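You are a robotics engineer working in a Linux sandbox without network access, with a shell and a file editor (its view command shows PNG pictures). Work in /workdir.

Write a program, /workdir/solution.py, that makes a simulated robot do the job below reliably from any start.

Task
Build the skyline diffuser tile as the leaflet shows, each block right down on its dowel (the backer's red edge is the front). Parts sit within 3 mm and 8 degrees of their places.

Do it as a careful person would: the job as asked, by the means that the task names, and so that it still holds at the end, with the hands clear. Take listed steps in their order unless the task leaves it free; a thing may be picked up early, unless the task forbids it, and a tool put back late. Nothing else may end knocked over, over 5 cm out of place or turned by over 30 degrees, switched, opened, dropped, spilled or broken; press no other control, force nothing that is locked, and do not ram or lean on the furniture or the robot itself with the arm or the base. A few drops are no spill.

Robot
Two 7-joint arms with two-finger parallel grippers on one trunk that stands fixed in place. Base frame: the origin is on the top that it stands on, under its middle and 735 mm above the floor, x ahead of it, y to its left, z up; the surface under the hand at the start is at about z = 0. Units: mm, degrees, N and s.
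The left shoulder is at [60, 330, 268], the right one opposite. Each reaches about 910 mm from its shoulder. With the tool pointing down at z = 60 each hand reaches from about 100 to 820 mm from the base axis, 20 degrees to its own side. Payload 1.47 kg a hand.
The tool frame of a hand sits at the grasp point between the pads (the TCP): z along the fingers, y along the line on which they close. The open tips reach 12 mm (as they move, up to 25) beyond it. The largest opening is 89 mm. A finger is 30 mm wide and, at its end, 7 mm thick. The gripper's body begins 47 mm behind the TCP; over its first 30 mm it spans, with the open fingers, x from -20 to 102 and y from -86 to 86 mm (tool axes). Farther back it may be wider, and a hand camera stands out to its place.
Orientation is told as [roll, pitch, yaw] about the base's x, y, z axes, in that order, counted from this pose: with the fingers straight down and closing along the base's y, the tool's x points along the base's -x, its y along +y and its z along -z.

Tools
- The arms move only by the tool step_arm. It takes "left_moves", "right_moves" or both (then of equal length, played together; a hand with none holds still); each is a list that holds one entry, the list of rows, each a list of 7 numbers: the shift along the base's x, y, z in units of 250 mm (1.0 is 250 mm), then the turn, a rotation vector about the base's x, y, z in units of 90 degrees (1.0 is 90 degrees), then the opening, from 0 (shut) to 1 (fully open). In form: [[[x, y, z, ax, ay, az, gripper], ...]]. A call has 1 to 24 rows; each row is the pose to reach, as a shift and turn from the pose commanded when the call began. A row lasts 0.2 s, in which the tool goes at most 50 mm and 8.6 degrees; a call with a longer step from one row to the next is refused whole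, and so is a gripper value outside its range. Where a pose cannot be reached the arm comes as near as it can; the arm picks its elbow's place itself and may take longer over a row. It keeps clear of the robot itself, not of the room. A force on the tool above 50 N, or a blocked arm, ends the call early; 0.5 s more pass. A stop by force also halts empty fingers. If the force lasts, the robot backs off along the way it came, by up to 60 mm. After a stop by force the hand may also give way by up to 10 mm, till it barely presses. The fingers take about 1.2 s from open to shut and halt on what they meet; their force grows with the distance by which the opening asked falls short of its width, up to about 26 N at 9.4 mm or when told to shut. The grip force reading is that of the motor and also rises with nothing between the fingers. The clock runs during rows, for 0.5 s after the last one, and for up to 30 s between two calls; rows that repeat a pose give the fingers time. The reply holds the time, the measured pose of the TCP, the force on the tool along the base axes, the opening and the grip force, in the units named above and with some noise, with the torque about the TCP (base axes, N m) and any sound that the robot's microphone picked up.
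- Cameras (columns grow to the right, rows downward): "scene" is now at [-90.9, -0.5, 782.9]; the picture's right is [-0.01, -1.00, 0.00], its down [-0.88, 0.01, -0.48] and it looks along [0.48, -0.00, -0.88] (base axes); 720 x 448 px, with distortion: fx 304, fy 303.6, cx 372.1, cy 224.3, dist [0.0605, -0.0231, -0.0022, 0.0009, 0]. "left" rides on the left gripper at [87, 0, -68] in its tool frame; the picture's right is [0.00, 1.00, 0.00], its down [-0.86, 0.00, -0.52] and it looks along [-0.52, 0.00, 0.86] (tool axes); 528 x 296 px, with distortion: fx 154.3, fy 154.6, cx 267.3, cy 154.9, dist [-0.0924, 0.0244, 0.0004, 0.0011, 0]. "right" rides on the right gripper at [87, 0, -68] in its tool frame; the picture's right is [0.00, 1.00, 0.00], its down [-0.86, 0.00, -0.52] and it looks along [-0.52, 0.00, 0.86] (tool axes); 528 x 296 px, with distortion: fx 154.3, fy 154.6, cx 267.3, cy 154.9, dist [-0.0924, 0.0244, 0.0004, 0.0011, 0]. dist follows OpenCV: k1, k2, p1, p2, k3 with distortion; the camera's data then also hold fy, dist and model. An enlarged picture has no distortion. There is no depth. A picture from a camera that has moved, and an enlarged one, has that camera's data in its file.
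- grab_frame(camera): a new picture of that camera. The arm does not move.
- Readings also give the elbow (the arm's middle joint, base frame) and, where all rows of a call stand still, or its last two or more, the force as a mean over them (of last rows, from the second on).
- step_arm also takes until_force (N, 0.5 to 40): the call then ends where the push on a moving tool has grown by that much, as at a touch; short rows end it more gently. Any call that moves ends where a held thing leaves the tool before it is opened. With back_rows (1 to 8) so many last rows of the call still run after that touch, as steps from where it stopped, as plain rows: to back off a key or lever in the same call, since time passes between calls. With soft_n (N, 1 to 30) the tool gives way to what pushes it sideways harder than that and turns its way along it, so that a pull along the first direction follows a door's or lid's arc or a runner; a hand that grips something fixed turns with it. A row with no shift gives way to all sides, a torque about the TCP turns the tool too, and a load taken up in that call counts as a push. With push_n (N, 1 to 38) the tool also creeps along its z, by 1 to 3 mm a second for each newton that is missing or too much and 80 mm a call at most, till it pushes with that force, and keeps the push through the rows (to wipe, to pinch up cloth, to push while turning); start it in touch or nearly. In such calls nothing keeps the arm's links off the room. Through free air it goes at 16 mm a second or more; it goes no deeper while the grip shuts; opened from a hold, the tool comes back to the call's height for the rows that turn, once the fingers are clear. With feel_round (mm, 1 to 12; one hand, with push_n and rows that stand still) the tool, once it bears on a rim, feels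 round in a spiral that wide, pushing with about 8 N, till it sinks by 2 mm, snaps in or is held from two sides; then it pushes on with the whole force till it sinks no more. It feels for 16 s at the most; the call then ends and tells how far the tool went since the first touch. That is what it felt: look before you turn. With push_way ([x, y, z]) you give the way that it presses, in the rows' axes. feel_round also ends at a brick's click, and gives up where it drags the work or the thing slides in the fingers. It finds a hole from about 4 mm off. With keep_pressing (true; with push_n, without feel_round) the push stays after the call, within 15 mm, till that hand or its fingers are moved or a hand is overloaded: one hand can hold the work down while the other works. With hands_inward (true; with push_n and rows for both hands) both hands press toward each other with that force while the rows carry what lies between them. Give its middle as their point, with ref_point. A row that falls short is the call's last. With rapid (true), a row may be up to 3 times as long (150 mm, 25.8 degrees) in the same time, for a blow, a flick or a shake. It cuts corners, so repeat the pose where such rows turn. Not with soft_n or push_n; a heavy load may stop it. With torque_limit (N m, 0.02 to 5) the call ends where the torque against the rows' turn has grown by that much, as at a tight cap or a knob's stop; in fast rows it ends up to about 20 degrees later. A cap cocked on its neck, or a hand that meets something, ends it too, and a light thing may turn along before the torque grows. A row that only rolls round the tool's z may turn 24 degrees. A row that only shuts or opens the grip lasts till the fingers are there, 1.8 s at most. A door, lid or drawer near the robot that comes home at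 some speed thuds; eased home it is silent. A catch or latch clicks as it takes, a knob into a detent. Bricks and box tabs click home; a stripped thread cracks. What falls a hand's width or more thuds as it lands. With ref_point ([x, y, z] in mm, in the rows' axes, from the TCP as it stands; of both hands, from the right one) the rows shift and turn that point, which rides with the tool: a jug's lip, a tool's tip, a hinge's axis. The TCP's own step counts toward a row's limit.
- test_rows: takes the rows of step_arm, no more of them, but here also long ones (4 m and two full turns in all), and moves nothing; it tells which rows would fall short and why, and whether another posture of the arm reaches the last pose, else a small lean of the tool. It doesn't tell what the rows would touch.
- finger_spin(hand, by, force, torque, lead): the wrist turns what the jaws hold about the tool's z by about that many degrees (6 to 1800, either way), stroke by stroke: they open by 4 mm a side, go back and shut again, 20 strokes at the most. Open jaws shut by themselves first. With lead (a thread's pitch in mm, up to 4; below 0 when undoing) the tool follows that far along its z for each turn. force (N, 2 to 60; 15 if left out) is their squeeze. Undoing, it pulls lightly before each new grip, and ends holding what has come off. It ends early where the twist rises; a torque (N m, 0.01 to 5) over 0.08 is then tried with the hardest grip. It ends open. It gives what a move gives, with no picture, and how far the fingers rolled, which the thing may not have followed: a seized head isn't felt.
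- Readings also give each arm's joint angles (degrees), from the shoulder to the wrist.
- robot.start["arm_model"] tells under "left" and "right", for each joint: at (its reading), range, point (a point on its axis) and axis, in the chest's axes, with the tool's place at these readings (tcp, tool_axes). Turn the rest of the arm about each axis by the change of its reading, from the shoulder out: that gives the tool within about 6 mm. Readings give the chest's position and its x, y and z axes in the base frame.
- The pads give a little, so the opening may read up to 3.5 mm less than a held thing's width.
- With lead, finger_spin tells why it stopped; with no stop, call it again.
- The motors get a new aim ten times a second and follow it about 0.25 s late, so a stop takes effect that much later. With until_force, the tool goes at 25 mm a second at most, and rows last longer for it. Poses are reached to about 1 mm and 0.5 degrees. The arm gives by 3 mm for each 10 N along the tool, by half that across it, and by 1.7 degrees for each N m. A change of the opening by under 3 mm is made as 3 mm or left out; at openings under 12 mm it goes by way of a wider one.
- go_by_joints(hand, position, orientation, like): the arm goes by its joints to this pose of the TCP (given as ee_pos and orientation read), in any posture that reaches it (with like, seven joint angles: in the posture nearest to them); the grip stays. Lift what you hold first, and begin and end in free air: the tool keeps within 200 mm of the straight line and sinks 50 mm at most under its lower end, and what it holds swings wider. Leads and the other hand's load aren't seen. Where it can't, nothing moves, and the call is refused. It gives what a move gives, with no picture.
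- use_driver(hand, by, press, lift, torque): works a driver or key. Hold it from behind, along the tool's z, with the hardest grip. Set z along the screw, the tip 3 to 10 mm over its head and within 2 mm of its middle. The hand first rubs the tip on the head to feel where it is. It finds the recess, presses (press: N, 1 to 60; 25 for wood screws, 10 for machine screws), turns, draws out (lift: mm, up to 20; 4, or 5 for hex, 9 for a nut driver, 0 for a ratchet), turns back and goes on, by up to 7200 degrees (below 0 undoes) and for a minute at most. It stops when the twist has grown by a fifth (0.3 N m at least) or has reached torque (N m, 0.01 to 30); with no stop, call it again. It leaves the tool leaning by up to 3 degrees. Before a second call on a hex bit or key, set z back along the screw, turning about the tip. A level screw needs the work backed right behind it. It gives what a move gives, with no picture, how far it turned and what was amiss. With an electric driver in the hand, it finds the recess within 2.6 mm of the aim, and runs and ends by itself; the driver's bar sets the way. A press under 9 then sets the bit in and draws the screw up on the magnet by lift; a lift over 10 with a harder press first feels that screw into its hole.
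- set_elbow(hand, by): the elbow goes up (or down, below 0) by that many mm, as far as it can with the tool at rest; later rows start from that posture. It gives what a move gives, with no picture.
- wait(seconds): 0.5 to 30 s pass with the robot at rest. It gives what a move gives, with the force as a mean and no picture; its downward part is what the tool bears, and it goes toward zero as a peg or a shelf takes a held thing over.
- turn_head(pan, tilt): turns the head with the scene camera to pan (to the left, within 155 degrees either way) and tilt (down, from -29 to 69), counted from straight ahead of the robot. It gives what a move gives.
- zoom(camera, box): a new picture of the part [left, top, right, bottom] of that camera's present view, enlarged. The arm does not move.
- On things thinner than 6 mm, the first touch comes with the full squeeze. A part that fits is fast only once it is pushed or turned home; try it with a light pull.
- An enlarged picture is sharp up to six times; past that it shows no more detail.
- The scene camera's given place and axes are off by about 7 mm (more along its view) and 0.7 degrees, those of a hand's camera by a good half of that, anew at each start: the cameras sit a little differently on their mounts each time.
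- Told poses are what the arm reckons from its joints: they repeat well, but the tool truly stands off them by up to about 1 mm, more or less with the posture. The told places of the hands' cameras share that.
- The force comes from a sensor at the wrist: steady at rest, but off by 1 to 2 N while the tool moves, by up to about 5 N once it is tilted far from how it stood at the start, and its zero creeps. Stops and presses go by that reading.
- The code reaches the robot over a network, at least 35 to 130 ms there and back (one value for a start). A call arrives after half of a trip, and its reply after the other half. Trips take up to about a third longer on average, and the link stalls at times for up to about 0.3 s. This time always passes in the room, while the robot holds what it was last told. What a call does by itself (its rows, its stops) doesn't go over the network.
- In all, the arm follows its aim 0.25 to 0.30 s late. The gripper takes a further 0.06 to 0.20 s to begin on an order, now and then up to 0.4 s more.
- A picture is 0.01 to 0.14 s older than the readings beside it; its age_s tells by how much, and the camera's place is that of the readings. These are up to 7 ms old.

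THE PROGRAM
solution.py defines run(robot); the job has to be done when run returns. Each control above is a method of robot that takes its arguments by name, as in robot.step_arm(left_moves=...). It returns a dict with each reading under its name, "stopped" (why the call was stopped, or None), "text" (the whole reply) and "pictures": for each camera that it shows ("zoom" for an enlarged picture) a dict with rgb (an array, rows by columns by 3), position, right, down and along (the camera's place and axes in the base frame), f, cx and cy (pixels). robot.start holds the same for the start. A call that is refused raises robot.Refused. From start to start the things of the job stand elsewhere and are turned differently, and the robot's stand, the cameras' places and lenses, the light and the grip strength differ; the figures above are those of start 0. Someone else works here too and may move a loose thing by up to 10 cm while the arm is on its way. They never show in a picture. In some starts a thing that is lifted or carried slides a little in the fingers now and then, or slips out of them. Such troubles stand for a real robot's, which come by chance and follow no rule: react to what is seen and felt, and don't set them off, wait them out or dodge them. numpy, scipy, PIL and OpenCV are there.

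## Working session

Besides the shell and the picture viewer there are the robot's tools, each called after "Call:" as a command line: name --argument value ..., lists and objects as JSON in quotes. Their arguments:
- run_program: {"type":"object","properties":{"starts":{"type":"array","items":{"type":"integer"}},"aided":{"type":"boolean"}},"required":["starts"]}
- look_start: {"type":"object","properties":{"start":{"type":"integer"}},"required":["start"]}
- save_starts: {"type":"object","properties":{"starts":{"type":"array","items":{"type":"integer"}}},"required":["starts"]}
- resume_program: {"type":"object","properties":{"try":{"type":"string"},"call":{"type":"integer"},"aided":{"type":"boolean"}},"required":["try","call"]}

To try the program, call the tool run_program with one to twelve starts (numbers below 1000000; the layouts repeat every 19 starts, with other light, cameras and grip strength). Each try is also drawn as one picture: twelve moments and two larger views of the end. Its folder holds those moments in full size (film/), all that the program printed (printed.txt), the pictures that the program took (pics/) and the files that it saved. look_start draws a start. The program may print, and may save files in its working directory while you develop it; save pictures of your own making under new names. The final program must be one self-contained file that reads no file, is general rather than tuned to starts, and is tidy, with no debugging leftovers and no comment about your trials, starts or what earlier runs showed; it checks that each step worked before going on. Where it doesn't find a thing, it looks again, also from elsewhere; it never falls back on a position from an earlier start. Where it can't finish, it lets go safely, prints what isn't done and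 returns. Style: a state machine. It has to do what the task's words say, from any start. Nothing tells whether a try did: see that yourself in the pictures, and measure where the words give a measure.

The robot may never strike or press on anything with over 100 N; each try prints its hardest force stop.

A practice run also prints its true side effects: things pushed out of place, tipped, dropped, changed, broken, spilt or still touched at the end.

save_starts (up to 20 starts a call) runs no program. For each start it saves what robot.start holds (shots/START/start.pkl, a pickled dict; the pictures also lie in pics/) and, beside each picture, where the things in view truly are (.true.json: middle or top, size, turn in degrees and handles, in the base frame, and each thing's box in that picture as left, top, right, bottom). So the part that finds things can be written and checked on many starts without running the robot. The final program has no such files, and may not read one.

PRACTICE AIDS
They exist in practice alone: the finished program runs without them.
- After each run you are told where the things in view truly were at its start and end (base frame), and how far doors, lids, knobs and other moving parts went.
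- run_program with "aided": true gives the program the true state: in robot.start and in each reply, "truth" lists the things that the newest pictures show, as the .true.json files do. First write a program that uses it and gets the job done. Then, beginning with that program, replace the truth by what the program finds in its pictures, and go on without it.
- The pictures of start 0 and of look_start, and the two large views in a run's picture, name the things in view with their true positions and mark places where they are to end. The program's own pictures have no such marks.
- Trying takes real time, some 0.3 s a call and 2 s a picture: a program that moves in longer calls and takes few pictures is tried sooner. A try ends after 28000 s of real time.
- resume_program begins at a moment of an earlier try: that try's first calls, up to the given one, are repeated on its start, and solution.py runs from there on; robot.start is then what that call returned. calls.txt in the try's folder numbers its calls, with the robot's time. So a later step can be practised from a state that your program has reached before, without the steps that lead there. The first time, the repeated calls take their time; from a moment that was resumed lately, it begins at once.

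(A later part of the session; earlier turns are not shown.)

```bash
cd /workdir/dev && wc -l p*_*.py && cat mk.sh tail.py && cat p1_geo.py
```

```text
  200 p1_geo.py
  342 p2_see.py
   47 p3_leaflet.py
  203 p4_arm.py
   77 p5_bench.py
  170 p6_plan.py
  275 p7_job.py
 1314 total
#!/bin/bash
cd /workdir/dev
if [ "$1" = final ]; then cat p[0-9]_*.py > ../solution.py; else cat p[0-9]_*.py tail.py > ../solution.py; fi
python3 -c "import ast;ast.parse(open('../solution.py').read())"; python3 -m pyflakes ../solution.py 2>/dev/null | head; wc -l ../solution.py


# ======== DEV ONLY
import pickle, time, traceback
np.set_printoptions(suppress=True, precision=1, linewidth=200)
LOG = []; TRACE = []; say = print
def print(*a):
    TRACE.append(' '.join(map(str, a)))
    if str(a[0]).startswith(('Not', 'Trace')): say(*a)
def _wrap():
    global run, fit_tile, fit_box
    def state(name):
        f = getattr(Job, name)
        def g(self):
            t = time.process_time(); LOG.append(dict(t='state', name=name, call=N[0]))
            r = f(self); extra = ''; m = self.move; rd = self.link.readings
            if name in ('choose', 'approach') and m: extra = f'{m.arm.name}{m.twist or ""} k{m.block.kind} {m.block.pose.p} up{m.block.pose.R[2,2]:.1f} tilt{np.degrees(np.arccos(min(1,-m.tool.R[2,2]))):.0f} g{m.grasp.cost:.1f} c{m.cost:.1f} -> {self.bench.cell_under(m.goal) or m.goal.pose.p}'
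            if name in ('survey', 'approach'): extra += f' miss{[self.bench.missing(k) for k in range(4)]}'
            if name == 'calibrate': extra = ' '.join(f'{a.backer.pose.p[:2]} {a.backer.pose.yaw:.2f} {a.mount_error}' for a in self.arms if hasattr(a, 'backer'))
            if name == 'find_tile' and self.bench.plan: extra = ''.join('BGOP'[k] for k in self.bench.plan.values()) + f' {self.bench.leaflet.pose.p}'
            if name == 'aim' and self.held:
                d = m.grasp.pose @ self.held.pose; extra = f'held {d.p} {turn_between(np.eye(3), d.R)} {INFO}'
            if name == 'lower' and self.held:
                a = m.arm; extra = f'off {a.pose.p - self.seat.p} rot{turn_between(self.seat.R, a.pose.R)} {INFO}'
            if name not in ('carry', 'release', 'grip') or r.name not in ('AIM', 'CHOOSE', 'CARRY'): print(f'{N[0]} t{rd["time"]:.0f} cpu{time.process_time()-t:.1f} {name}->{r.name} {extra}'[:600])
            INFO.clear()
            return r
        setattr(Job, name, g)
    for s in State:
        if s is not State.DONE: state(s.name.lower())
    N = [0]; INFO = []
    ft, fb = fit_tile, fit_box
    def fit_tile(view, backer, placed):
        r = ft(view, backer, placed); INFO.append(f'tile{(r[0].pose.p-backer.pose.p)[:2]} {r[0].pose.yaw-backer.pose.yaw:.2f} s{r[1]:.2f}'); return r
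    def fit_box(view, box, reaches, spread, behind=(), in_base_axes=True, creases=True):
        r = fb(view, box, reaches, spread, behind, in_base_axes, creases)
        if not in_base_axes: INFO.append(f's{r[1]:.2f}')
        return r
    pr = Arm.press
    def press(a, f):
        j = J[0]; z = a.pose.p - j.seat.p; pr(a, f); INFO.append(f'{z}>{a.pose.p - j.seat.p} F{a.load[0]} c{a.contact_offset(j.held.carried(a.pose).bottom)[:2]}')
    Arm.press = press
    class Spy:
        def __init__(s, robot): s.r = robot; s.start = robot.start; s.Refused = robot.Refused
        def __getattr__(s, name):
            def f(**kw):
                N[0] += 1
                try: r = getattr(s.r, name)(**kw)
                except s.Refused as e:
                    print('   REFUSED', name, str(e)[:120]); raise
                if r.get('stopped') and 'until_force' not in kw: print('   STOP', name, r['stopped'])
                if name == 'test_rows' and 'short' in r['text']: print('   ', r['text'][:200])
                e = dict(t=name, call=N[0], kw=kw, r={k: v for k, v in r.items() if k != 'pictures'})
                if name == 'zoom':
                    p = dict(r['pictures']['zoom']); p.pop('rgb'); e['pic'] = p
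                    e['state'] = pickle.dumps(dict(loose=[(b.kind, b.pose.p, b.pose.R) for b in J[0].bench.loose], placed=list(J[0].bench.placed), held=J[0].held and (J[0].held.kind, J[0].held.pose.p, J[0].held.pose.R), me={a.name: a.mount_error for a in J[0].arms}, se=J[0].scene_error, rd={k: v for k, v in J[0].link.readings.items() if k not in ('pictures', 'arm_model')}, backer=J[0].bench.backer and (*J[0].bench.backer.pose.p[:2], J[0].bench.backer.pose.yaw), leaflet=J[0].bench.leaflet and (J[0].bench.leaflet.pose.p, J[0].bench.leaflet.pose.R)))
                LOG.append(e)
                return r
            return f
    J = []
    def run(robot):
        t = time.time()
        try:
            J.append(Job(Spy(robot))); J[0].run()
        except Exception: print(traceback.format_exc()[-900:])
        pickle.dump(LOG, open('log.pkl', 'wb'))
        open('trace.txt', 'w').write('\n'.join(TRACE) + '\n')
        say('placed', len(J[0].bench.placed), 'real', round(time.time() - t))
_wrap()
"""Build the skyline diffuser tile: set sixteen blocks on the backer's dowels as the leaflet shows.

Units are mm, degrees and N. Places are in the robot's base frame unless a name says otherwise.
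"""
import enum
import functools
import itertools
from dataclasses import dataclass, replace

import cv2
import numpy as np
from scipy.ndimage import gaussian_filter1d
from scipy.spatial.transform import Rotation

# The kit. A block's kind is its index here, which is also the order of the leaflet's steps.
KINDS = ("brown one-inch", "grey two-inch", "orange three-inch", "pale four-inch")
LENGTHS = (25.4, 50.8, 76.2, 101.6)
SIDE, EDGE_RADIUS = 38.1, 0.8
PITCH = 39.3
BACKER_SIZE = (180.0, 180.0, 20.0)
PLATE_Z, DOWEL_TOP_Z, DOWEL_RADIUS = 12.0, 26.0, 4.0
CELLS = list(itertools.product(range(4), range(4)))  # (row from the back, column from the left)

UP = np.array([0.0, 0.0, 1.0])


# ---------------------------------------------------------------- geometry

def turn(axis, degrees):
    return Rotation.from_euler(axis, degrees, degrees=True).as_matrix()


def turn_by(rotation_vector):
    return cv2.Rodrigues(np.radians(np.asarray(rotation_vector, float)))[0]


def turn_between(start, end):
    """The rotation vector, in the base frame, that takes the axes `start` to `end`."""
    return Rotation.from_matrix(end @ start.T).as_rotvec(degrees=True)


def wrap(angle, period=360.0):
    return (angle + period / 2) % period - period / 2


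def unit(vectors):
    return vectors / np.maximum(np.linalg.norm(vectors, axis=-1, keepdims=True), 1e-9)


def lattice(*axes):
    return np.stack(np.meshgrid(*axes, indexing="ij"), -1).reshape(-1, len(axes)).astype(float)


@dataclass(frozen=True, eq=False)
class Pose:
    p: np.ndarray
    R: np.ndarray

    @staticmethod
    def level(x, y, z, yaw=0.0):
        return Pose(np.array([x, y, z], float), turn("z", yaw))

    def __matmul__(self, other):
        if isinstance(other, Pose):
            return Pose(self.p + self.R @ other.p, self.R @ other.R)
        return np.asarray(other, float) @ self.R.T + self.p

    @property
    def inverse(self):
        return Pose(-self.R.T @ self.p, self.R.T)

    @property
    def yaw(self):
        return np.degrees(np.arctan2(self.R[1, 0], self.R[0, 0]))

    def shifted(self, by):
        return Pose(self.p + by, self.R)

    def at_height(self, z):
        return self.shifted(UP * (z - self.p[2]))

    def nudged(self, change):
        """This pose after a shift and a rotation vector, both in its own axes."""
        return self @ Pose(np.asarray(change[:3], float), turn_by(change[3:]))

    def toward(self, other, part):
        return Pose(self.p + part * (other.p - self.p), turn_by(part * turn_between(self.R, other.R)) @ self.R)


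def along(poses, mm, degrees):
    """Poses on the straight lines through the given ones, after the first, at most so far apart."""
    between = []
    for start, end in zip(poses, poses[1:]):
        steps = int(max(np.linalg.norm(end.p - start.p) / mm, np.linalg.norm(turn_between(start.R, end.R)) / degrees)) + 1
        between += [start.toward(end, (n + 1) / steps) for n in range(steps)]
    return between


@dataclass(frozen=True, eq=False)
class Box:
    """A cuboid about its middle. A block's own z runs along its length, away from the hole."""
    pose: Pose
    size: tuple
    kind: int = -1

    @staticmethod
    def block(kind, pose):
        return Box(pose, (SIDE, SIDE, LENGTHS[kind]), kind)

    @property
    def half(self):
        return np.array(self.size) / 2

    def corners(self):
        return self.pose @ (lattice((-1, 1), (-1, 1), (-1, 1)) * self.half)

    @property
    def top(self):
        return self.corners[:, 2].max()

    @property
    def bottom(self):
        return self.corners[:, 2].min()

    @property
    def upright(self):
        return self.pose.R[2, 2] > 0.98

    def carried(self, frame):
        return replace(self, pose=frame @ self.pose)

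    def grown(self, by):
        return replace(self, size=tuple(np.array(self.size) + 2 * np.asarray(by)))

    def distance(self, points):
        """Of each point from the surface; below zero inside."""
        out = np.abs(self.pose.inverse @ points) - self.half
        return np.linalg.norm(np.maximum(out, 0), axis=-1) + np.minimum(out.max(-1), 0)

    def skin(self, spacing):
        """Points all over the surface."""
        points = lattice(*[np.linspace(-h, h, int(np.ceil(2 * h / spacing)) + 1) for h in self.half])
        return self.pose @ points[(np.abs(points) > self.half - 1e-6).any(1)]

    def hides(self, eye, points):
        """For each point, whether the box stands between it and the eye."""
        start = self.pose.inverse @ eye
        way = self.pose.inverse @ points - start + 1e-9
        a, b = (-self.half - start) / way, (self.half - start) / way
        enters, leaves = np.minimum(a, b).max(-1), np.maximum(a, b).min(-1)
        return (enters < leaves) & (enters < 1) & (leaves > 0)

    def outline(self, eye, creases=True, count=7):
        """Points on the edges that the eye sees, and the edges' directions, in the box's own axes."""
        eye = self.pose.inverse @ eye
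        radius = EDGE_RADIUS if self.kind >= 0 else 0.0
        points, ways = [], []
        for axis, i, j in ((0, 1, 2), (1, 0, 2), (2, 0, 1)):
            for signs in np.array([(-1, -1), (-1, 1), (1, -1), (1, 1)]):
                corner = signs * self.half[[i, j]]
                sight = signs * (eye[[i, j]] - corner)
                faces = (sight > 0).sum()
                if faces == 1 or (faces == 2 and creases):
                    outward = unit(np.abs(sight[::-1]) if faces == 1 else np.ones(2))
                    edge = np.zeros((count, 3))
                    edge[:, axis] = np.linspace(-0.8, 0.8, count) * self.half[axis]
                    edge[:, [i, j]] = corner - radius * signs * (1 - outward)
                    points.append(edge)
                    ways.append(np.tile(np.eye(3)[axis], (count, 1)))
        return np.vstack(points), np.vstack(ways)

    def faces(self, eye):
        """Points on the faces that are turned to the eye, in the base frame."""
        eye = self.pose.inverse @ eye
        spots = lattice((-0.6, 0, 0.6), (-0.6, 0, 0.6))
        seen = [np.insert(spots, axis, np.sign(eye[axis]), axis=1) for axis in range(3)
                if abs(eye[axis]) - self.half[axis] > 0.15 * np.linalg.norm(eye)]
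        return self.pose @ (np.vstack(seen) * self.half)


class Pillar(Box):
    """A round column that just fills its box."""

    def distance(self, points):
        local = self.pose.inverse @ points
        return np.maximum(np.linalg.norm(local[..., :2], axis=-1) - self.half[0], np.abs(local[..., 2]) - self.half[2])


def cell_offset(cell):
    """A dowel's place in the backer's axes, whose x points away from the red edge."""
    return np.array([1.5 - cell[0], 1.5 - cell[1], 0.0]) * PITCH


def seated(backer, cell, kind):
    """A block as it sits right down on the dowel of this cell."""
    pose = backer.pose @ Pose(cell_offset(cell), np.eye(3))
    return Box.block(kind, pose.at_height(PLATE_Z + LENGTHS[kind] / 2))
```

```bash
cd /workdir/dev && cat p2_see.py
```

```text
# ---------------------------------------------------------------- pictures

def camera_pose(picture):
    return Pose(np.array(picture["position"], float),
                np.column_stack([picture["right"], picture["down"], picture["along"]]))


def read_pixels(image, pixels):
    flat = np.clip(pixels, -1, 4000).reshape(-1, 2).astype(np.float32)
    parts = [cv2.remap(image, part[:, None], None, cv2.INTER_LINEAR, borderMode=cv2.BORDER_REPLICATE)
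             for part in np.array_split(flat, len(flat) // 30000 + 1) if len(part)]
    return np.concatenate(parts or [image[:0, :1]]).reshape(pixels.shape[:-1] + image.shape[2:])


def opponent(rgb):
    """Brightness, red against green, green against blue."""
    red, green, blue = np.moveaxis(rgb, -1, 0)
    return np.stack([(red + green + blue) / 3, red - green, green - blue], -1)


class View:
    """An enlarged (undistorted) picture, with colours taken relative to the bare table."""

    def __init__(self, picture, mount_error=np.zeros(6), covers=()):
        self.told = camera_pose(picture)
        self.camera = self.told.nudged(mount_error)
        self.focal = picture["f"]
        self.middle = np.array([picture["cx"], picture["cy"]])
        self.covers = list(covers)
        rgb = picture["rgb"].astype(np.float32)
        self.size = np.array(rgb.shape[1::-1])
        rgb = (rgb + 2) / (self.table_colour(rgb) + 2)
        self.tone = opponent(rgb) * np.float32([1.0, 1.8, 1.3])
        self.hue = opponent(np.log(cv2.GaussianBlur(rgb, (0, 0), 1.5)))

    def table_colour(self, rgb):
        pixels = self.project(lattice(np.arange(60, 470, 6), np.arange(-460, 460, 6), [0]))
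        colours = read_pixels(cv2.blur(rgb, (3, 3)), pixels[self.contains(pixels)])
        colours = colours if len(colours) > 100 else rgb[::4, ::4].reshape(-1, 3)
        for channel, keep in ((colours[:, 1], 65), (colours[:, 1] / (colours[:, 0] + 1), 60)):
            colours = np.where((channel >= np.nanpercentile(channel, 100 - keep))[:, None], colours, np.nan)
        return np.nan_to_num(np.nanmedian(colours, 0), nan=128).astype(np.float32)

    @property
    def eye(self):
        return self.camera.p

    def project(self, points, camera=None):
        local = (camera or self.camera).inverse @ points
        return self.middle + self.focal * local[..., :2] / np.maximum(local[..., 2:], 1.0)

    def onto_level(self, pixels, z):
        rays = np.insert((pixels - self.middle) / self.focal, 2, 1.0, axis=-1) @ self.camera.R.T
        return self.eye + rays * (z - self.eye[2]) / rays[..., 2:]

    def contains(self, pixels, margin=3):
        return ((pixels >= margin) & (pixels < self.size - margin)).all(-1)

    def sees(self, points, behind=()):
        seen = self.contains(self.project(points))
        for box in [*self.covers, *behind]:
            seen &= ~box.hides(self.eye, points)
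        return seen

    def pixels_per_mm(self, point):
        return self.focal / np.linalg.norm(point - self.eye)

    def nearest_edges(self, pixels, normals, reach):
        """How far along its normal the clearest edge lies from each pixel, and its contrast."""
        steps = np.arange(-np.ceil(reach) - 4, np.ceil(reach) + 4.1, 0.5)
        line = pixels[:, None] + normals[:, None] * steps[:, None]
        along = normals[:, None, ::-1] * [1, -1]
        profile = read_pixels(self.tone, np.stack([line + k * along for k in range(-3, 4)])).mean(0)
        contrast = 7 * np.linalg.norm(gaussian_filter1d(profile, 2.2, axis=1, order=1), axis=2)
        left, here, right = contrast[:, :-2], contrast[:, 1:-1], contrast[:, 2:]
        steps = steps[1:-1]
        peaks = (here >= left) & (here >= right) & (np.abs(steps) <= reach + 0.5)
        merit = peaks * np.sqrt(here) * np.exp(-0.7 * (steps / reach) ** 2)
        best = np.arange(len(pixels)), merit.argmax(1)
        fine = 0.25 * (right - left)[best] / np.maximum((2 * here - left - right)[best], 1e-6)
        return steps[best[1]] + np.clip(fine, -0.25, 0.25), (here * peaks)[best]

    def looks_like(self, kind, points):
        light, red, yellow = np.moveaxis(read_pixels(self.hue, self.project(points)), -1, 0)
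        return [(red > 0.14) & (yellow < 0.42) & (light < -0.55) & (red < 0.65),
                (np.abs(red) < 0.075) & (yellow < 0.06) & (light < -0.24) & (light > -1.6),
                (red > 0.18) & (yellow > 0.42),
                (red > 0.015) & (red < 0.2) & (yellow > -0.01) & (yellow < 0.45) & (light > -1.0)][kind]

    def red_bars(self):
        """The pixels of each patch of the backer's red, the largest first."""
        red = (self.hue[..., 1] > 0.55) & (self.hue[..., 2] < 0.35)
        _, labels, stats, _ = cv2.connectedComponentsWithStats(red.astype(np.uint8))
        order = [n for n in np.argsort(-stats[:, 4]) if n > 0 and stats[n, 4] > 40]
        return [np.argwhere(labels == n)[:, ::-1].astype(float) for n in order[:12]]


CLEAR_EDGE = 0.03


def fit_edges(views, x, spread, reaches, poses, features):
    """Adjust the unknowns x till a model's edges lie on the edges in the views.

    poses(x, view) gives the model's and the camera's pose; features(pose, view) gives points on the
    visible edges and their directions. spread is how far x may be off; reaches are in mm.
    Returns x and the share of the edges that the pictures bear out.
    """
    first, x, spread = np.array(x, float), np.array(x, float), np.array(spread, float)
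    support = 0.0

    def project(x, view, points):
        pose, camera = poses(x, view)
        return view.project(pose @ points, camera)

    def misses(x):
        return np.concatenate([((project(x, view, points) - edge) * normals).sum(1) / scale
                               for view, points, edge, normals, scale in found])

    for reach in reaches:
        found, contrasts, blur = [], [], []
        for view in views:
            pose = poses(x, view)[0]
            points, ways = features(pose, view)
            if not len(points):
                continue
            pixels, scale = project(x, view, points), view.pixels_per_mm(pose.p)
            normals = unit(project(x, view, points + ways) - pixels)[:, ::-1] * [1, -1]
            offsets, contrast = view.nearest_edges(pixels, normals, max(reach * scale, 1.5))
            found.append((view, points, pixels + normals * offsets[:, None], normals, scale))
            contrasts.append(contrast)
            blur.append(np.full(len(points), max(0.3, 0.5 / scale)))
        if not found:
            return x, 0.0
        contrast, blur = np.concatenate(contrasts), np.concatenate(blur)
        slopes = np.column_stack([(misses(x + step) - misses(x)) / 0.01 for step in 0.01 * np.eye(len(x))])
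        for _ in range(4):
            miss = misses(x)
            weights = np.minimum(contrast / (2 * CLEAR_EDGE), 1) ** 2 / (blur ** 2 + (reach / 5) ** 2 + miss ** 2)
            x = x - np.linalg.solve(slopes.T @ (weights[:, None] * slopes) + np.diag(spread ** -2),
                                    slopes.T @ (weights * miss) + (x - first) / spread ** 2)
        support = np.mean((np.abs(misses(x)) < 2.2 * blur) & (contrast > CLEAR_EDGE))
    return x, support


def fit_box(view, box, reaches, spread, behind=(), in_base_axes=True, creases=True):
    """The box moved onto its edges in the view, and the share of them that was found."""
    free = np.flatnonzero(spread)

    def moved(x, view):
        change = np.zeros(6)
        change[free] = x
        if in_base_axes:
            return Pose(box.pose.p + change[:3], turn_by(change[3:]) @ box.pose.R), view.camera
        return box.pose.nudged(change), view.camera

    def edges(pose, view):
        points, ways = replace(box, pose=pose).outline(view.eye, creases)
        seen = view.sees(pose @ points, behind)
        keep = seen if seen.sum() >= 14 else np.zeros_like(seen)
        return points[keep], ways[keep]

    x, support = fit_edges([view], np.zeros(len(free)), np.array(spread)[free], reaches, moved, edges)
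    return replace(box, pose=moved(x, view)[0]), support


def colour_share(view, block, behind=()):
    points = block.faces(view.eye)
    points = points[view.sees(points, behind)]
    return view.looks_like(block.kind, points).mean() if len(points) >= 5 else 0.0


# ---------------------------------------------------------------- finding the blocks

ON_TABLE = (10, 10, 0, 0, 0, 15)


def block_guesses(view, kind, lying, spots, count):
    """Blocks at the spots where a patch of this kind's colour has the edges of its upper face."""
    length, height = (LENGTHS[kind], SIDE) if lying else (SIDE, LENGTHS[kind])
    spots = spots + UP * height
    spots = spots[view.sees(spots)]
    spots = spots[view.looks_like(kind, spots)]
    ring = 9 * lattice((-1, 0, 1), (-1, 0, 1), [0])
    spots = spots[view.looks_like(kind, spots[:, None] + ring).mean(1) > 0.6]
    if not len(spots):
        return []
    half, along = np.array([length, SIDE, 0]) / 2, np.linspace(-0.7, 0.7, 5)
    outward = np.array([(1, 0, 0), (-1, 0, 0), (0, 1, 0), (0, -1, 0)])[:, None]
    rim = (outward + outward[..., [1, 0, 2]] * along[:, None]) * half
    tone = cv2.GaussianBlur(view.tone, (0, 0), max(1.0, view.pixels_per_mm(spots.mean(0))))
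    yaws = np.arange(0, 180 if lying else 90, 7.5)
    scores = []
    for yaw in yaws:
        inner, outer = [read_pixels(tone, view.project(spots[:, None, None] + (rim + step * outward) @ turn("z", yaw).T))
                        for step in (-2.5, 2.5)]
        contrast = np.linalg.norm(inner - outer, axis=-1)
        scores.append(np.log(np.minimum(contrast, 0.3) + 0.02).mean((1, 2)))
    best, scores = np.argmax(scores, 0), np.max(scores, 0)
    guesses = []
    while len(guesses) < count and scores.max() > np.log(0.05):
        n = scores.argmax()
        pose = Pose(spots[n] - UP * height / 2, turn("z", yaws[best[n]]) @ turn("y", 90 * lying))
        guesses.append(Box.block(kind, pose))
        scores[np.linalg.norm(spots - spots[n], axis=1) < 11] = -np.inf
    return guesses


def overlap(a, b):
    return np.linalg.norm(a.pose.p - b.pose.p) < 110 and a.distance(b.grown(-4).skin(15)).min() < 0


def rate_block(view, block, reaches, behind):
    """The block fitted to the view, and how well edges and colour bear it out."""
    block, support = fit_box(view, block, reaches, ON_TABLE, behind)
    shown = view.sees(block.faces(view.eye), behind).mean()
    return block, support * min(1.0, colour_share(view, block, behind) + 0.2) * min(1.0, shown + 0.55)


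def find_blocks(view, spots, fixed, known=(), lying_kinds=()):
    """The blocks that stand at these spots of the table, each with its rating, the clearest first."""
    for box in fixed:
        spots = spots[box.distance(spots + UP * 5) > 12]
    shapes = [(kind, False) for kind in range(4)] + [(kind, True) for kind in lying_kinds]
    count = 8 + len(spots) // 1500
    guesses = [*known, *[guess for kind, lying in shapes for guess in block_guesses(view, kind, lying, spots, count)]]
    left = [rate_block(view, guess, (4, 2, 1), fixed) for guess in guesses]
    found, behind = [], list(fixed)
    while left:
        block, score = left.pop(int(np.argmax([score for _, score in left])))
        if score < 0.55:
            break
        found.append((block, score))
        behind.append(block.grown(1.0))
        left = [rate_block(view, guess, (3, 1.5, 1), behind) if block.hides(view.eye, guess.skin(20)).any()
                else (guess, score) for guess, score in left if score > 0.15 and not overlap(block, guess)]
    return found


# ---------------------------------------------------------------- finding the backer

def bar_on_level(view, pixels, z):
    """Middle, length and facing of a red bar at this height; the facing points away from the robot."""
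    points = view.onto_level(pixels, z)[:, :2]
    way = np.linalg.eigh(np.cov(points.T))[1][:, 1]
    low, high = np.percentile((points - points.mean(0)) @ way, [0.5, 99.5])
    return points.mean(0) + way * (low + high) / 2, high - low, wrap(np.degrees(np.arctan2(way[1], way[0])) - 90, 180)


def backer_edges(pose, view):
    """The backer's outline and the flanks of its dowels."""
    points, ways = Box(pose, BACKER_SIZE).outline(view.eye, creases=False, count=16)
    points, ways = [points], [ways]
    for cell in CELLS:
        sight = (pose.inverse @ view.eye - cell_offset(cell))
        heading = np.arctan2(sight[1], sight[0])
        angles = heading + np.radians([-120, -90, -60, -20, 20, 60, 90, 120])
        heights = np.array([23.5, 18, 12, 12, 12, 12, 18, 23.5]) - BACKER_SIZE[2] / 2
        cos, sin = np.cos(angles), np.sin(angles)
        points.append(cell_offset(cell) + np.column_stack([DOWEL_RADIUS * cos, DOWEL_RADIUS * sin, heights]))
        ways.append(0.1 * np.column_stack([-sin, cos, 0 * cos]))
    points, ways = np.vstack(points), np.vstack(ways)
    seen = view.sees(pose @ points)
    return points[seen], ways[seen]


def backer_at(x, y, yaw):
    return Box(Pose.level(x, y, BACKER_SIZE[2] / 2, yaw), BACKER_SIZE)


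def backer_behind_bar(view, pixels, facing):
    """The backer whose red edge this bar would be, if its length fits."""
    middle, length, yaw = bar_on_level(view, pixels, BACKER_SIZE[2] - 1)
    if abs(length - BACKER_SIZE[1]) < 15:
        return backer_at(*(middle + 85 * turn("z", yaw + facing)[:2, 0]), yaw + facing)


def fit_backer(views, backer, place_spread, mount_spread, reaches):
    """The backer and the camera's mounting error that together explain the views."""
    def poses(x, view):
        return backer_at(*x[:3]).pose, view.told.nudged(x[3:])

    mount = views[0].told.inverse @ views[0].camera
    first = [*backer.pose.p[:2], backer.pose.yaw, *mount.p, *turn_between(np.eye(3), mount.R)]
    spread = [*place_spread, *[mount_spread[0]] * 3, *[mount_spread[1]] * 3]
    x, support = fit_edges(views, first, spread, reaches, poses, backer_edges)
    return backer_at(*x[:3]), x[3:], support


def onto_dowels(view, backer):
    """The backer shifted to where the view shows sixteen reddish spots in its grid."""
    dowels = np.array([(backer.pose @ cell_offset(cell)) * [1, 1, 0] for cell in CELLS]) + UP * (PLATE_Z + 7)
    shifts = lattice(np.arange(-27, 28, 1.5), np.arange(-27, 28, 1.5), [0])
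    scale = view.pixels_per_mm(backer.pose.p)
    red = np.clip(view.hue[..., 1], 0, 0.35)
    spot = cv2.GaussianBlur(red, (0, 0), 2 * scale) - cv2.GaussianBlur(red, (0, 0), 6 * scale)
    pixels = view.project(dowels + shifts[:, None])
    scores = (np.sqrt(np.clip(read_pixels(spot, pixels), 0, 0.06)) * view.contains(pixels)).sum(1)
    return replace(backer, pose=backer.pose.shifted(shifts[scores.argmax()]))


def find_backer(view):
    for pixels, facing in itertools.product(view.red_bars(), (0, 180)):
        guess = backer_behind_bar(view, pixels, facing)
        if guess:
            backer, _, support = fit_backer([view], onto_dowels(view, guess), (10, 10, 5), (5, 0.3), (3, 3, 2))
            if support > 0.6:
                return backer


def calibrate(pictures, backer):
    """From a hand's pictures at several turns: the backer, the camera's mounting error and the support."""
    views = [View(picture) for picture in pictures]
    apparent = np.concatenate([onto_dowels(view, backer).pose.p[:2] for view in views])
    terms = np.vstack([np.hstack([np.eye(2), -view.camera.R[:2]]) for view in views])
    x = np.linalg.solve(terms.T @ terms + np.diag([0, 0, 0.02, 0.02, 0.02]), terms.T @ apparent)
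    views = [View(picture, np.r_[x[2:], 0, 0, 0]) for picture in pictures]
    return fit_backer(views, backer_at(*x[:2], backer.pose.yaw), (10, 10, 2), (4, 0.6), (3, 3, 2, 1.5, 1, 0.7))




def fit_tile(view, backer, placed):
    """The backer as this one view shows it, going by the blocks on it as well."""
    def edges(pose, view):
        shift = pose @ backer.pose.inverse
        blocks = [block.carried(shift) for block in placed]
        points, ways = backer_edges(pose, view)
        for block in blocks:
            own, own_ways = block.outline(view.eye, creases=False)
            frame = pose.inverse @ block.pose
            points, ways = np.vstack([points, frame @ own]), np.vstack([ways, own_ways @ frame.R.T])
        seen = view.sees(pose @ points, [block.grown(-0.7) for block in blocks])
        return points[seen], ways[seen]

    x, support = fit_edges([view], [*backer.pose.p[:2], backer.pose.yaw], (0.7, 0.7, 0.2), (1.5, 1, 0.7),
                           lambda x, view: (backer_at(*x).pose, view.camera), edges)
    return backer_at(*x), support


def fit_held(view, block):
    """A held block, which can shift along the pads; and the share of its edges that was found."""
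    return fit_box(view, block, (4, 2, 1, 0.7), (3, 0.1, 0.15, 0.1, 0.15, 0.1), in_base_axes=False, creases=False)
```

```bash
cd /workdir/dev && cat p3_leaflet.py p4_arm.py
```

```text
# ---------------------------------------------------------------- reading the leaflet

SHEET = (2.0, 420.0, 297.0)
PLAN_MIDDLE = np.array([0.0, -128.0, 64.0 - SHEET[2] / 2])  # of the view from above, in the sheet's axes
PLAN_PITCH, PLAN_SIDE = 22.3, 103.0


def leaflet_at(x, y, yaw, lean):
    foot = Pose(np.array([x, y, 1.0]), turn("z", yaw) @ turn("y", lean))
    return Box(foot @ Pose.level(0, 0, SHEET[2] / 2), SHEET)


def leaflet_edges(pose, view):
    """The sheet's outline and the lines between the squares of its plan."""
    points, ways = Box(pose, SHEET).outline(view.eye, creases=False, count=12)
    lines = PLAN_PITCH * lattice([0], (-2, -1, 0, 1, 2), (-1.5, -0.5, 0.5, 1.5))
    points = np.vstack([points, PLAN_MIDDLE + lines, PLAN_MIDDLE + lines[:, [0, 2, 1]]])
    ways = np.vstack([ways, np.repeat([[0, 0, 1], [0, 1, 0]], len(lines), axis=0)])
    seen = view.sees(pose @ points)
    return points[seen], ways[seen]


def read_plan(view, leaflet):
    """The kind of block for each cell, or None unless the plan clearly shows four of each."""
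    spots = 5 * lattice([0], (-1, 0, 1), (-1, 0, 1))
    squares = leaflet.pose @ np.array([PLAN_MIDDLE + PLAN_PITCH * np.array([0, 1.5 - column, 1.5 - row]) + spots
                                       for row, column in CELLS])
    shares = np.array([(view.looks_like(kind, squares) & view.sees(squares)).mean(1) for kind in range(4)]).T
    kinds = shares.argmax(1)
    if shares.max(1).min() > 0.5 and np.bincount(kinds).tolist() == [4] * 4:
        return dict(zip(CELLS, kinds.tolist()))


def find_leaflet(view):
    """The leaflet and its plan. Either end of a red bar is tried as that end of the plan's red edge."""
    for pixels, end in itertools.product(view.red_bars(), (1, -1)):
        middle, length, yaw = bar_on_level(view, pixels, 13.0)
        if not 0.5 * PLAN_SIDE < length < 1.15 * PLAN_SIDE:
            continue
        foot = middle + turn("z", yaw)[:2, :2] @ [-8.0, end * (length - PLAN_SIDE) / 2 - PLAN_MIDDLE[1]]
        x, support = fit_edges([view], [*foot, yaw, 33], (10, 10, 4, 8), (8, 6, 4, 3, 2),
                               lambda x, view: (leaflet_at(*x).pose, view.camera), leaflet_edges)
        plan = read_plan(view, leaflet_at(*x))
        if plan and support > 0.4:
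            return leaflet_at(*x), plan


# ---------------------------------------------------------------- the robot

DOWN = np.diag([-1.0, 1.0, -1.0])  # the tool's axes at orientation zero
FINGERTIP = 24.5  # beyond the TCP, at a block's width
FULL_OPENING = 89.0


def tool_down(x, y, z, yaw):
    return Pose(np.array([x, y, z], float), turn("z", yaw) @ DOWN)


def box_between(low, high):
    return Box(Pose(np.add(low, high) / 2, np.eye(3)), tuple(np.abs(np.subtract(high, low))))


def fingers(opening):
    tip, half = np.interp(opening, (SIDE, 55, FULL_OPENING), (FINGERTIP, 22.3, 12)), opening / 2
    return [box_between((-x, side * half, tip - low), (x, side * (half + thick), tip - high)) for side in (1, -1)
            for x, thick, low, high in ((15, 7, 0, 9), (16, 14, 9, 40), (20, 35, 40, 56), (20, 52, 56, 72))]


@functools.lru_cache
def hand_points(opening):
    """Points all over the fingers, the gripper's body, its camera and the wrist, in the tool frame."""
    wide = np.interp(opening, (SIDE, FULL_OPENING), (77, 86))
    body = [box_between((-21, -wide, -77), (21, wide, -47)), box_between((-38, -wide, -100), (38, wide, -77)),
            box_between((21, -21, -110), (102, 21, -46)), box_between((-42, -42, -280), (42, 42, -100))]
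    return np.vstack([part.skin(5) for part in fingers(opening)] + [part.skin(13) for part in body])


def zoom_box(picture, camera, points):
    """The part of a camera's full picture that holds these points."""
    local = camera.inverse @ points
    flat = np.clip(local[:, :2] / np.maximum(local[:, 2:], 1.0), -2, 2)
    radius = (flat ** 2).sum(1, keepdims=True)
    k1, k2 = picture["dist"][:2]
    pixels = [picture["cx"], picture["cy"]] + picture["f"] * flat * np.clip(1 + k1 * radius + k2 * radius ** 2, 0.8, 1.2)
    size = np.array(picture["rgb"].shape[1::-1])
    return [int(n) for n in (*np.clip(pixels.min(0), 0, size - 30), *np.clip(pixels.max(0), 30, size))]


class Link:
    """The robot together with its newest readings."""

    def __init__(self, robot):
        self.robot, self.start, self.readings = robot, robot.start, dict(robot.start)

    def call(self, control, **arguments):
        """The reply, or None if the call was refused."""
        try:
            reply = getattr(self.robot, control)(**arguments)
        except self.robot.Refused:
            return None
        self.readings.update(reply)
        return reply

    def zoom(self, name, camera, points):
        box = zoom_box(self.start["pictures"][name], camera, np.array(points, float))
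        return self.robot.zoom(camera=name, box=box)["pictures"]["zoom"]


class Chain:
    """The kinematics of one arm."""

    def __init__(self, model, chest):
        self.at, self.limits = np.array(model["at"]), np.array(model["range"])
        self.points, self.axes = chest @ model["point"], unit(np.array(model["axis"])) @ chest.R.T
        self.tool = chest @ Pose(np.array(model["tcp"]), np.array(model["tool_axes"]).T)

    def forward(self, joints):
        """A point on each joint's axis, the axes, and the tool's pose."""
        moved, points, axes = Pose(np.zeros(3), np.eye(3)), [], []
        for point, axis, angle in zip(self.points, self.axes, joints - self.at):
            points.append(moved @ point)
            axes.append(moved.R @ axis)
            R = moved.R @ turn_by(axis * angle)
            moved = Pose(points[-1] - R @ point, R)
        return np.array(points), np.array(axes), moved @ self.tool

    def solve(self, goal, seed, fixed=()):
        """The joint angles that reach the goal by the least motion from the seed, or None."""
        joints, free = np.array(seed, float), np.setdiff1d(range(7), fixed)
        for _ in range(15):
            points, axes, tool = self.forward(joints)
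            miss = np.r_[goal.p - tool.p, 200 * cv2.Rodrigues(goal.R @ tool.R.T)[0].ravel()]
            if np.abs(miss).max() < 2.0:
                return joints
            slopes = np.vstack([np.cross(axes, tool.p - points).T, 200 * axes.T])[:, free]
            step = np.degrees(np.linalg.solve(slopes @ slopes.T + 9 * np.eye(6), miss) @ slopes)
            joints[free] += step * min(1, 25 / np.abs(step).max())

    def within_limits(self, joints):
        return joints is not None and (joints > self.limits[:, 0] + 6).all() and (joints < self.limits[:, 1] - 6).all()

    def limbs(self, joints):
        """Points from the elbow to the wrist."""
        return np.linspace(*self.forward(joints)[0][3:5], 8)


class Arm:
    def __init__(self, link, name):
        self.link, self.name, self.side = link, name, 1 if name == "left" else -1
        start = link.start
        chest = Pose(np.array(start["chest position"]), np.array(start["chest axes"]).T)
        self.chain = Chain(start["arm_model"][name], chest)
        self.shoulder = self.chain.points[0]
        self.mount = self.pose.inverse @ camera_pose(start["pictures"][name])
        self.mount_error = np.zeros(6)
        self.commanded, self.opening = self.pose, FULL_OPENING
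        self.home = tool_down(self.shoulder[0] + 360, self.shoulder[1] - 40 * self.side, 330, 45 * self.side)

    def read(self, what):
        return np.array(self.link.readings[f"{self.name}_{what}"], float)

    @property
    def pose(self):
        return Pose(self.read("ee_pos"), turn("xyz", self.read("orientation")) @ DOWN)

    def posture(self, pose, twist=0):
        """Joint angles for a pose with the elbow up, or None. A twisted forearm reaches closer to the arm's foot."""
        out = pose @ [0, 0, -200] - self.shoulder
        swing = np.degrees(np.arctan2(-self.side * out[1], out[0]))
        roll = 180 + swing + self.side * Pose(pose.p, pose.R @ DOWN).yaw
        wrist = [twist, -50, wrap(roll + 180)] if twist else [0, 50, wrap(roll)]
        joints = self.chain.solve(pose, [swing, 0, 0, 130, *wrist], fixed=[4 if twist else 2])
        if joints is not None:
            joints[6] = wrap(joints[6])
        return joints if self.chain.within_limits(joints) else None

    def travel(self, pose, twist=0):
        """Go to a pose high over the table by the joints; tells whether the hand got there."""
        joints = self.posture(pose, twist)
        orientation = Rotation.from_matrix(pose.R @ DOWN).as_euler("xyz", degrees=True)
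        reply = joints is not None and self.link.call(
            "go_by_joints", hand=self.name, position=pose.p.tolist(), orientation=orientation.tolist(),
            like=joints.tolist())
        return bool(reply) and self.arrived(pose)

    def is_at(self, pose):
        here = self.pose
        return np.linalg.norm(pose.p - here.p) < 3 and np.linalg.norm(turn_between(here.R, pose.R)) < 1.5

    def arrived(self, pose):
        self.commanded = pose if self.is_at(pose) else self.pose
        return self.commanded is pose

    def rows(self, poses):
        start = self.commanded
        rows = [[*(pose.p - start.p) / 250, *turn_between(start.R, pose.R) / 90, self.opening / FULL_OPENING]
                for pose in poses]
        return {f"{self.name}_moves": [np.array(rows).tolist()]}

    def can_follow(self, poses):
        reply = self.link.call("test_rows", **self.rows(poses))
        return bool(reply) and "fall short" not in reply["text"]

    def move(self, *goals, step=30.0, **options):
        """Along straight lines through the goals; tells whether nothing stopped the hand."""
        poses = along([self.commanded, *goals], step, 6)
        for first in range(0, len(poses), 23):
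            part = poses[first:first + 23]
            reply = self.link.call("step_arm", **self.rows(part + part[-1:]), **options)
            if not reply:
                return False
            if reply["stopped"]:
                self.arrived(part[-1].at_height(self.pose.p[2]))
                return False
            if not self.arrived(part[-1]):
                return False
        return True

    def rise(self, by, step=30.0):
        return self.move(self.commanded.shifted(UP * by), step=step)

    def press(self, force):
        """Push down for a moment, giving way to the sides."""
        before = self.read("wrist_force"), self.read("torque")
        self.link.call("step_arm", **self.rows([self.commanded] * 8), push_n=force, push_way=[0, 0, -1], soft_n=1.5)
        self.load = self.read("wrist_force") - before[0], 1000 * (self.read("torque") - before[1])
        self.commanded = self.pose

    def contact_offset(self, z):
        """Where, seen from under the TCP, the last push met something at this height."""
        force, torque = self.load
        torque = torque - np.cross(UP * (z - self.pose.p[2]), force)
        return np.array([-torque[1], torque[0], 0]) / max(force[2], 1.0)

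    def set_opening(self, opening):
        self.opening = opening
        self.move(self.commanded)

    @property
    def holds_block(self):
        return self.opening == 0 and abs(self.read("gripper_width") - SIDE) < 2.5

    def picture(self, points):
        return self.link.zoom(self.name, self.pose @ self.mount, points)

    def view(self, points):
        covers = [part.carried(self.pose).grown(1.0) for part in fingers(float(self.read("gripper_width")))]
        return View(self.picture(points), self.mount_error, covers)
```

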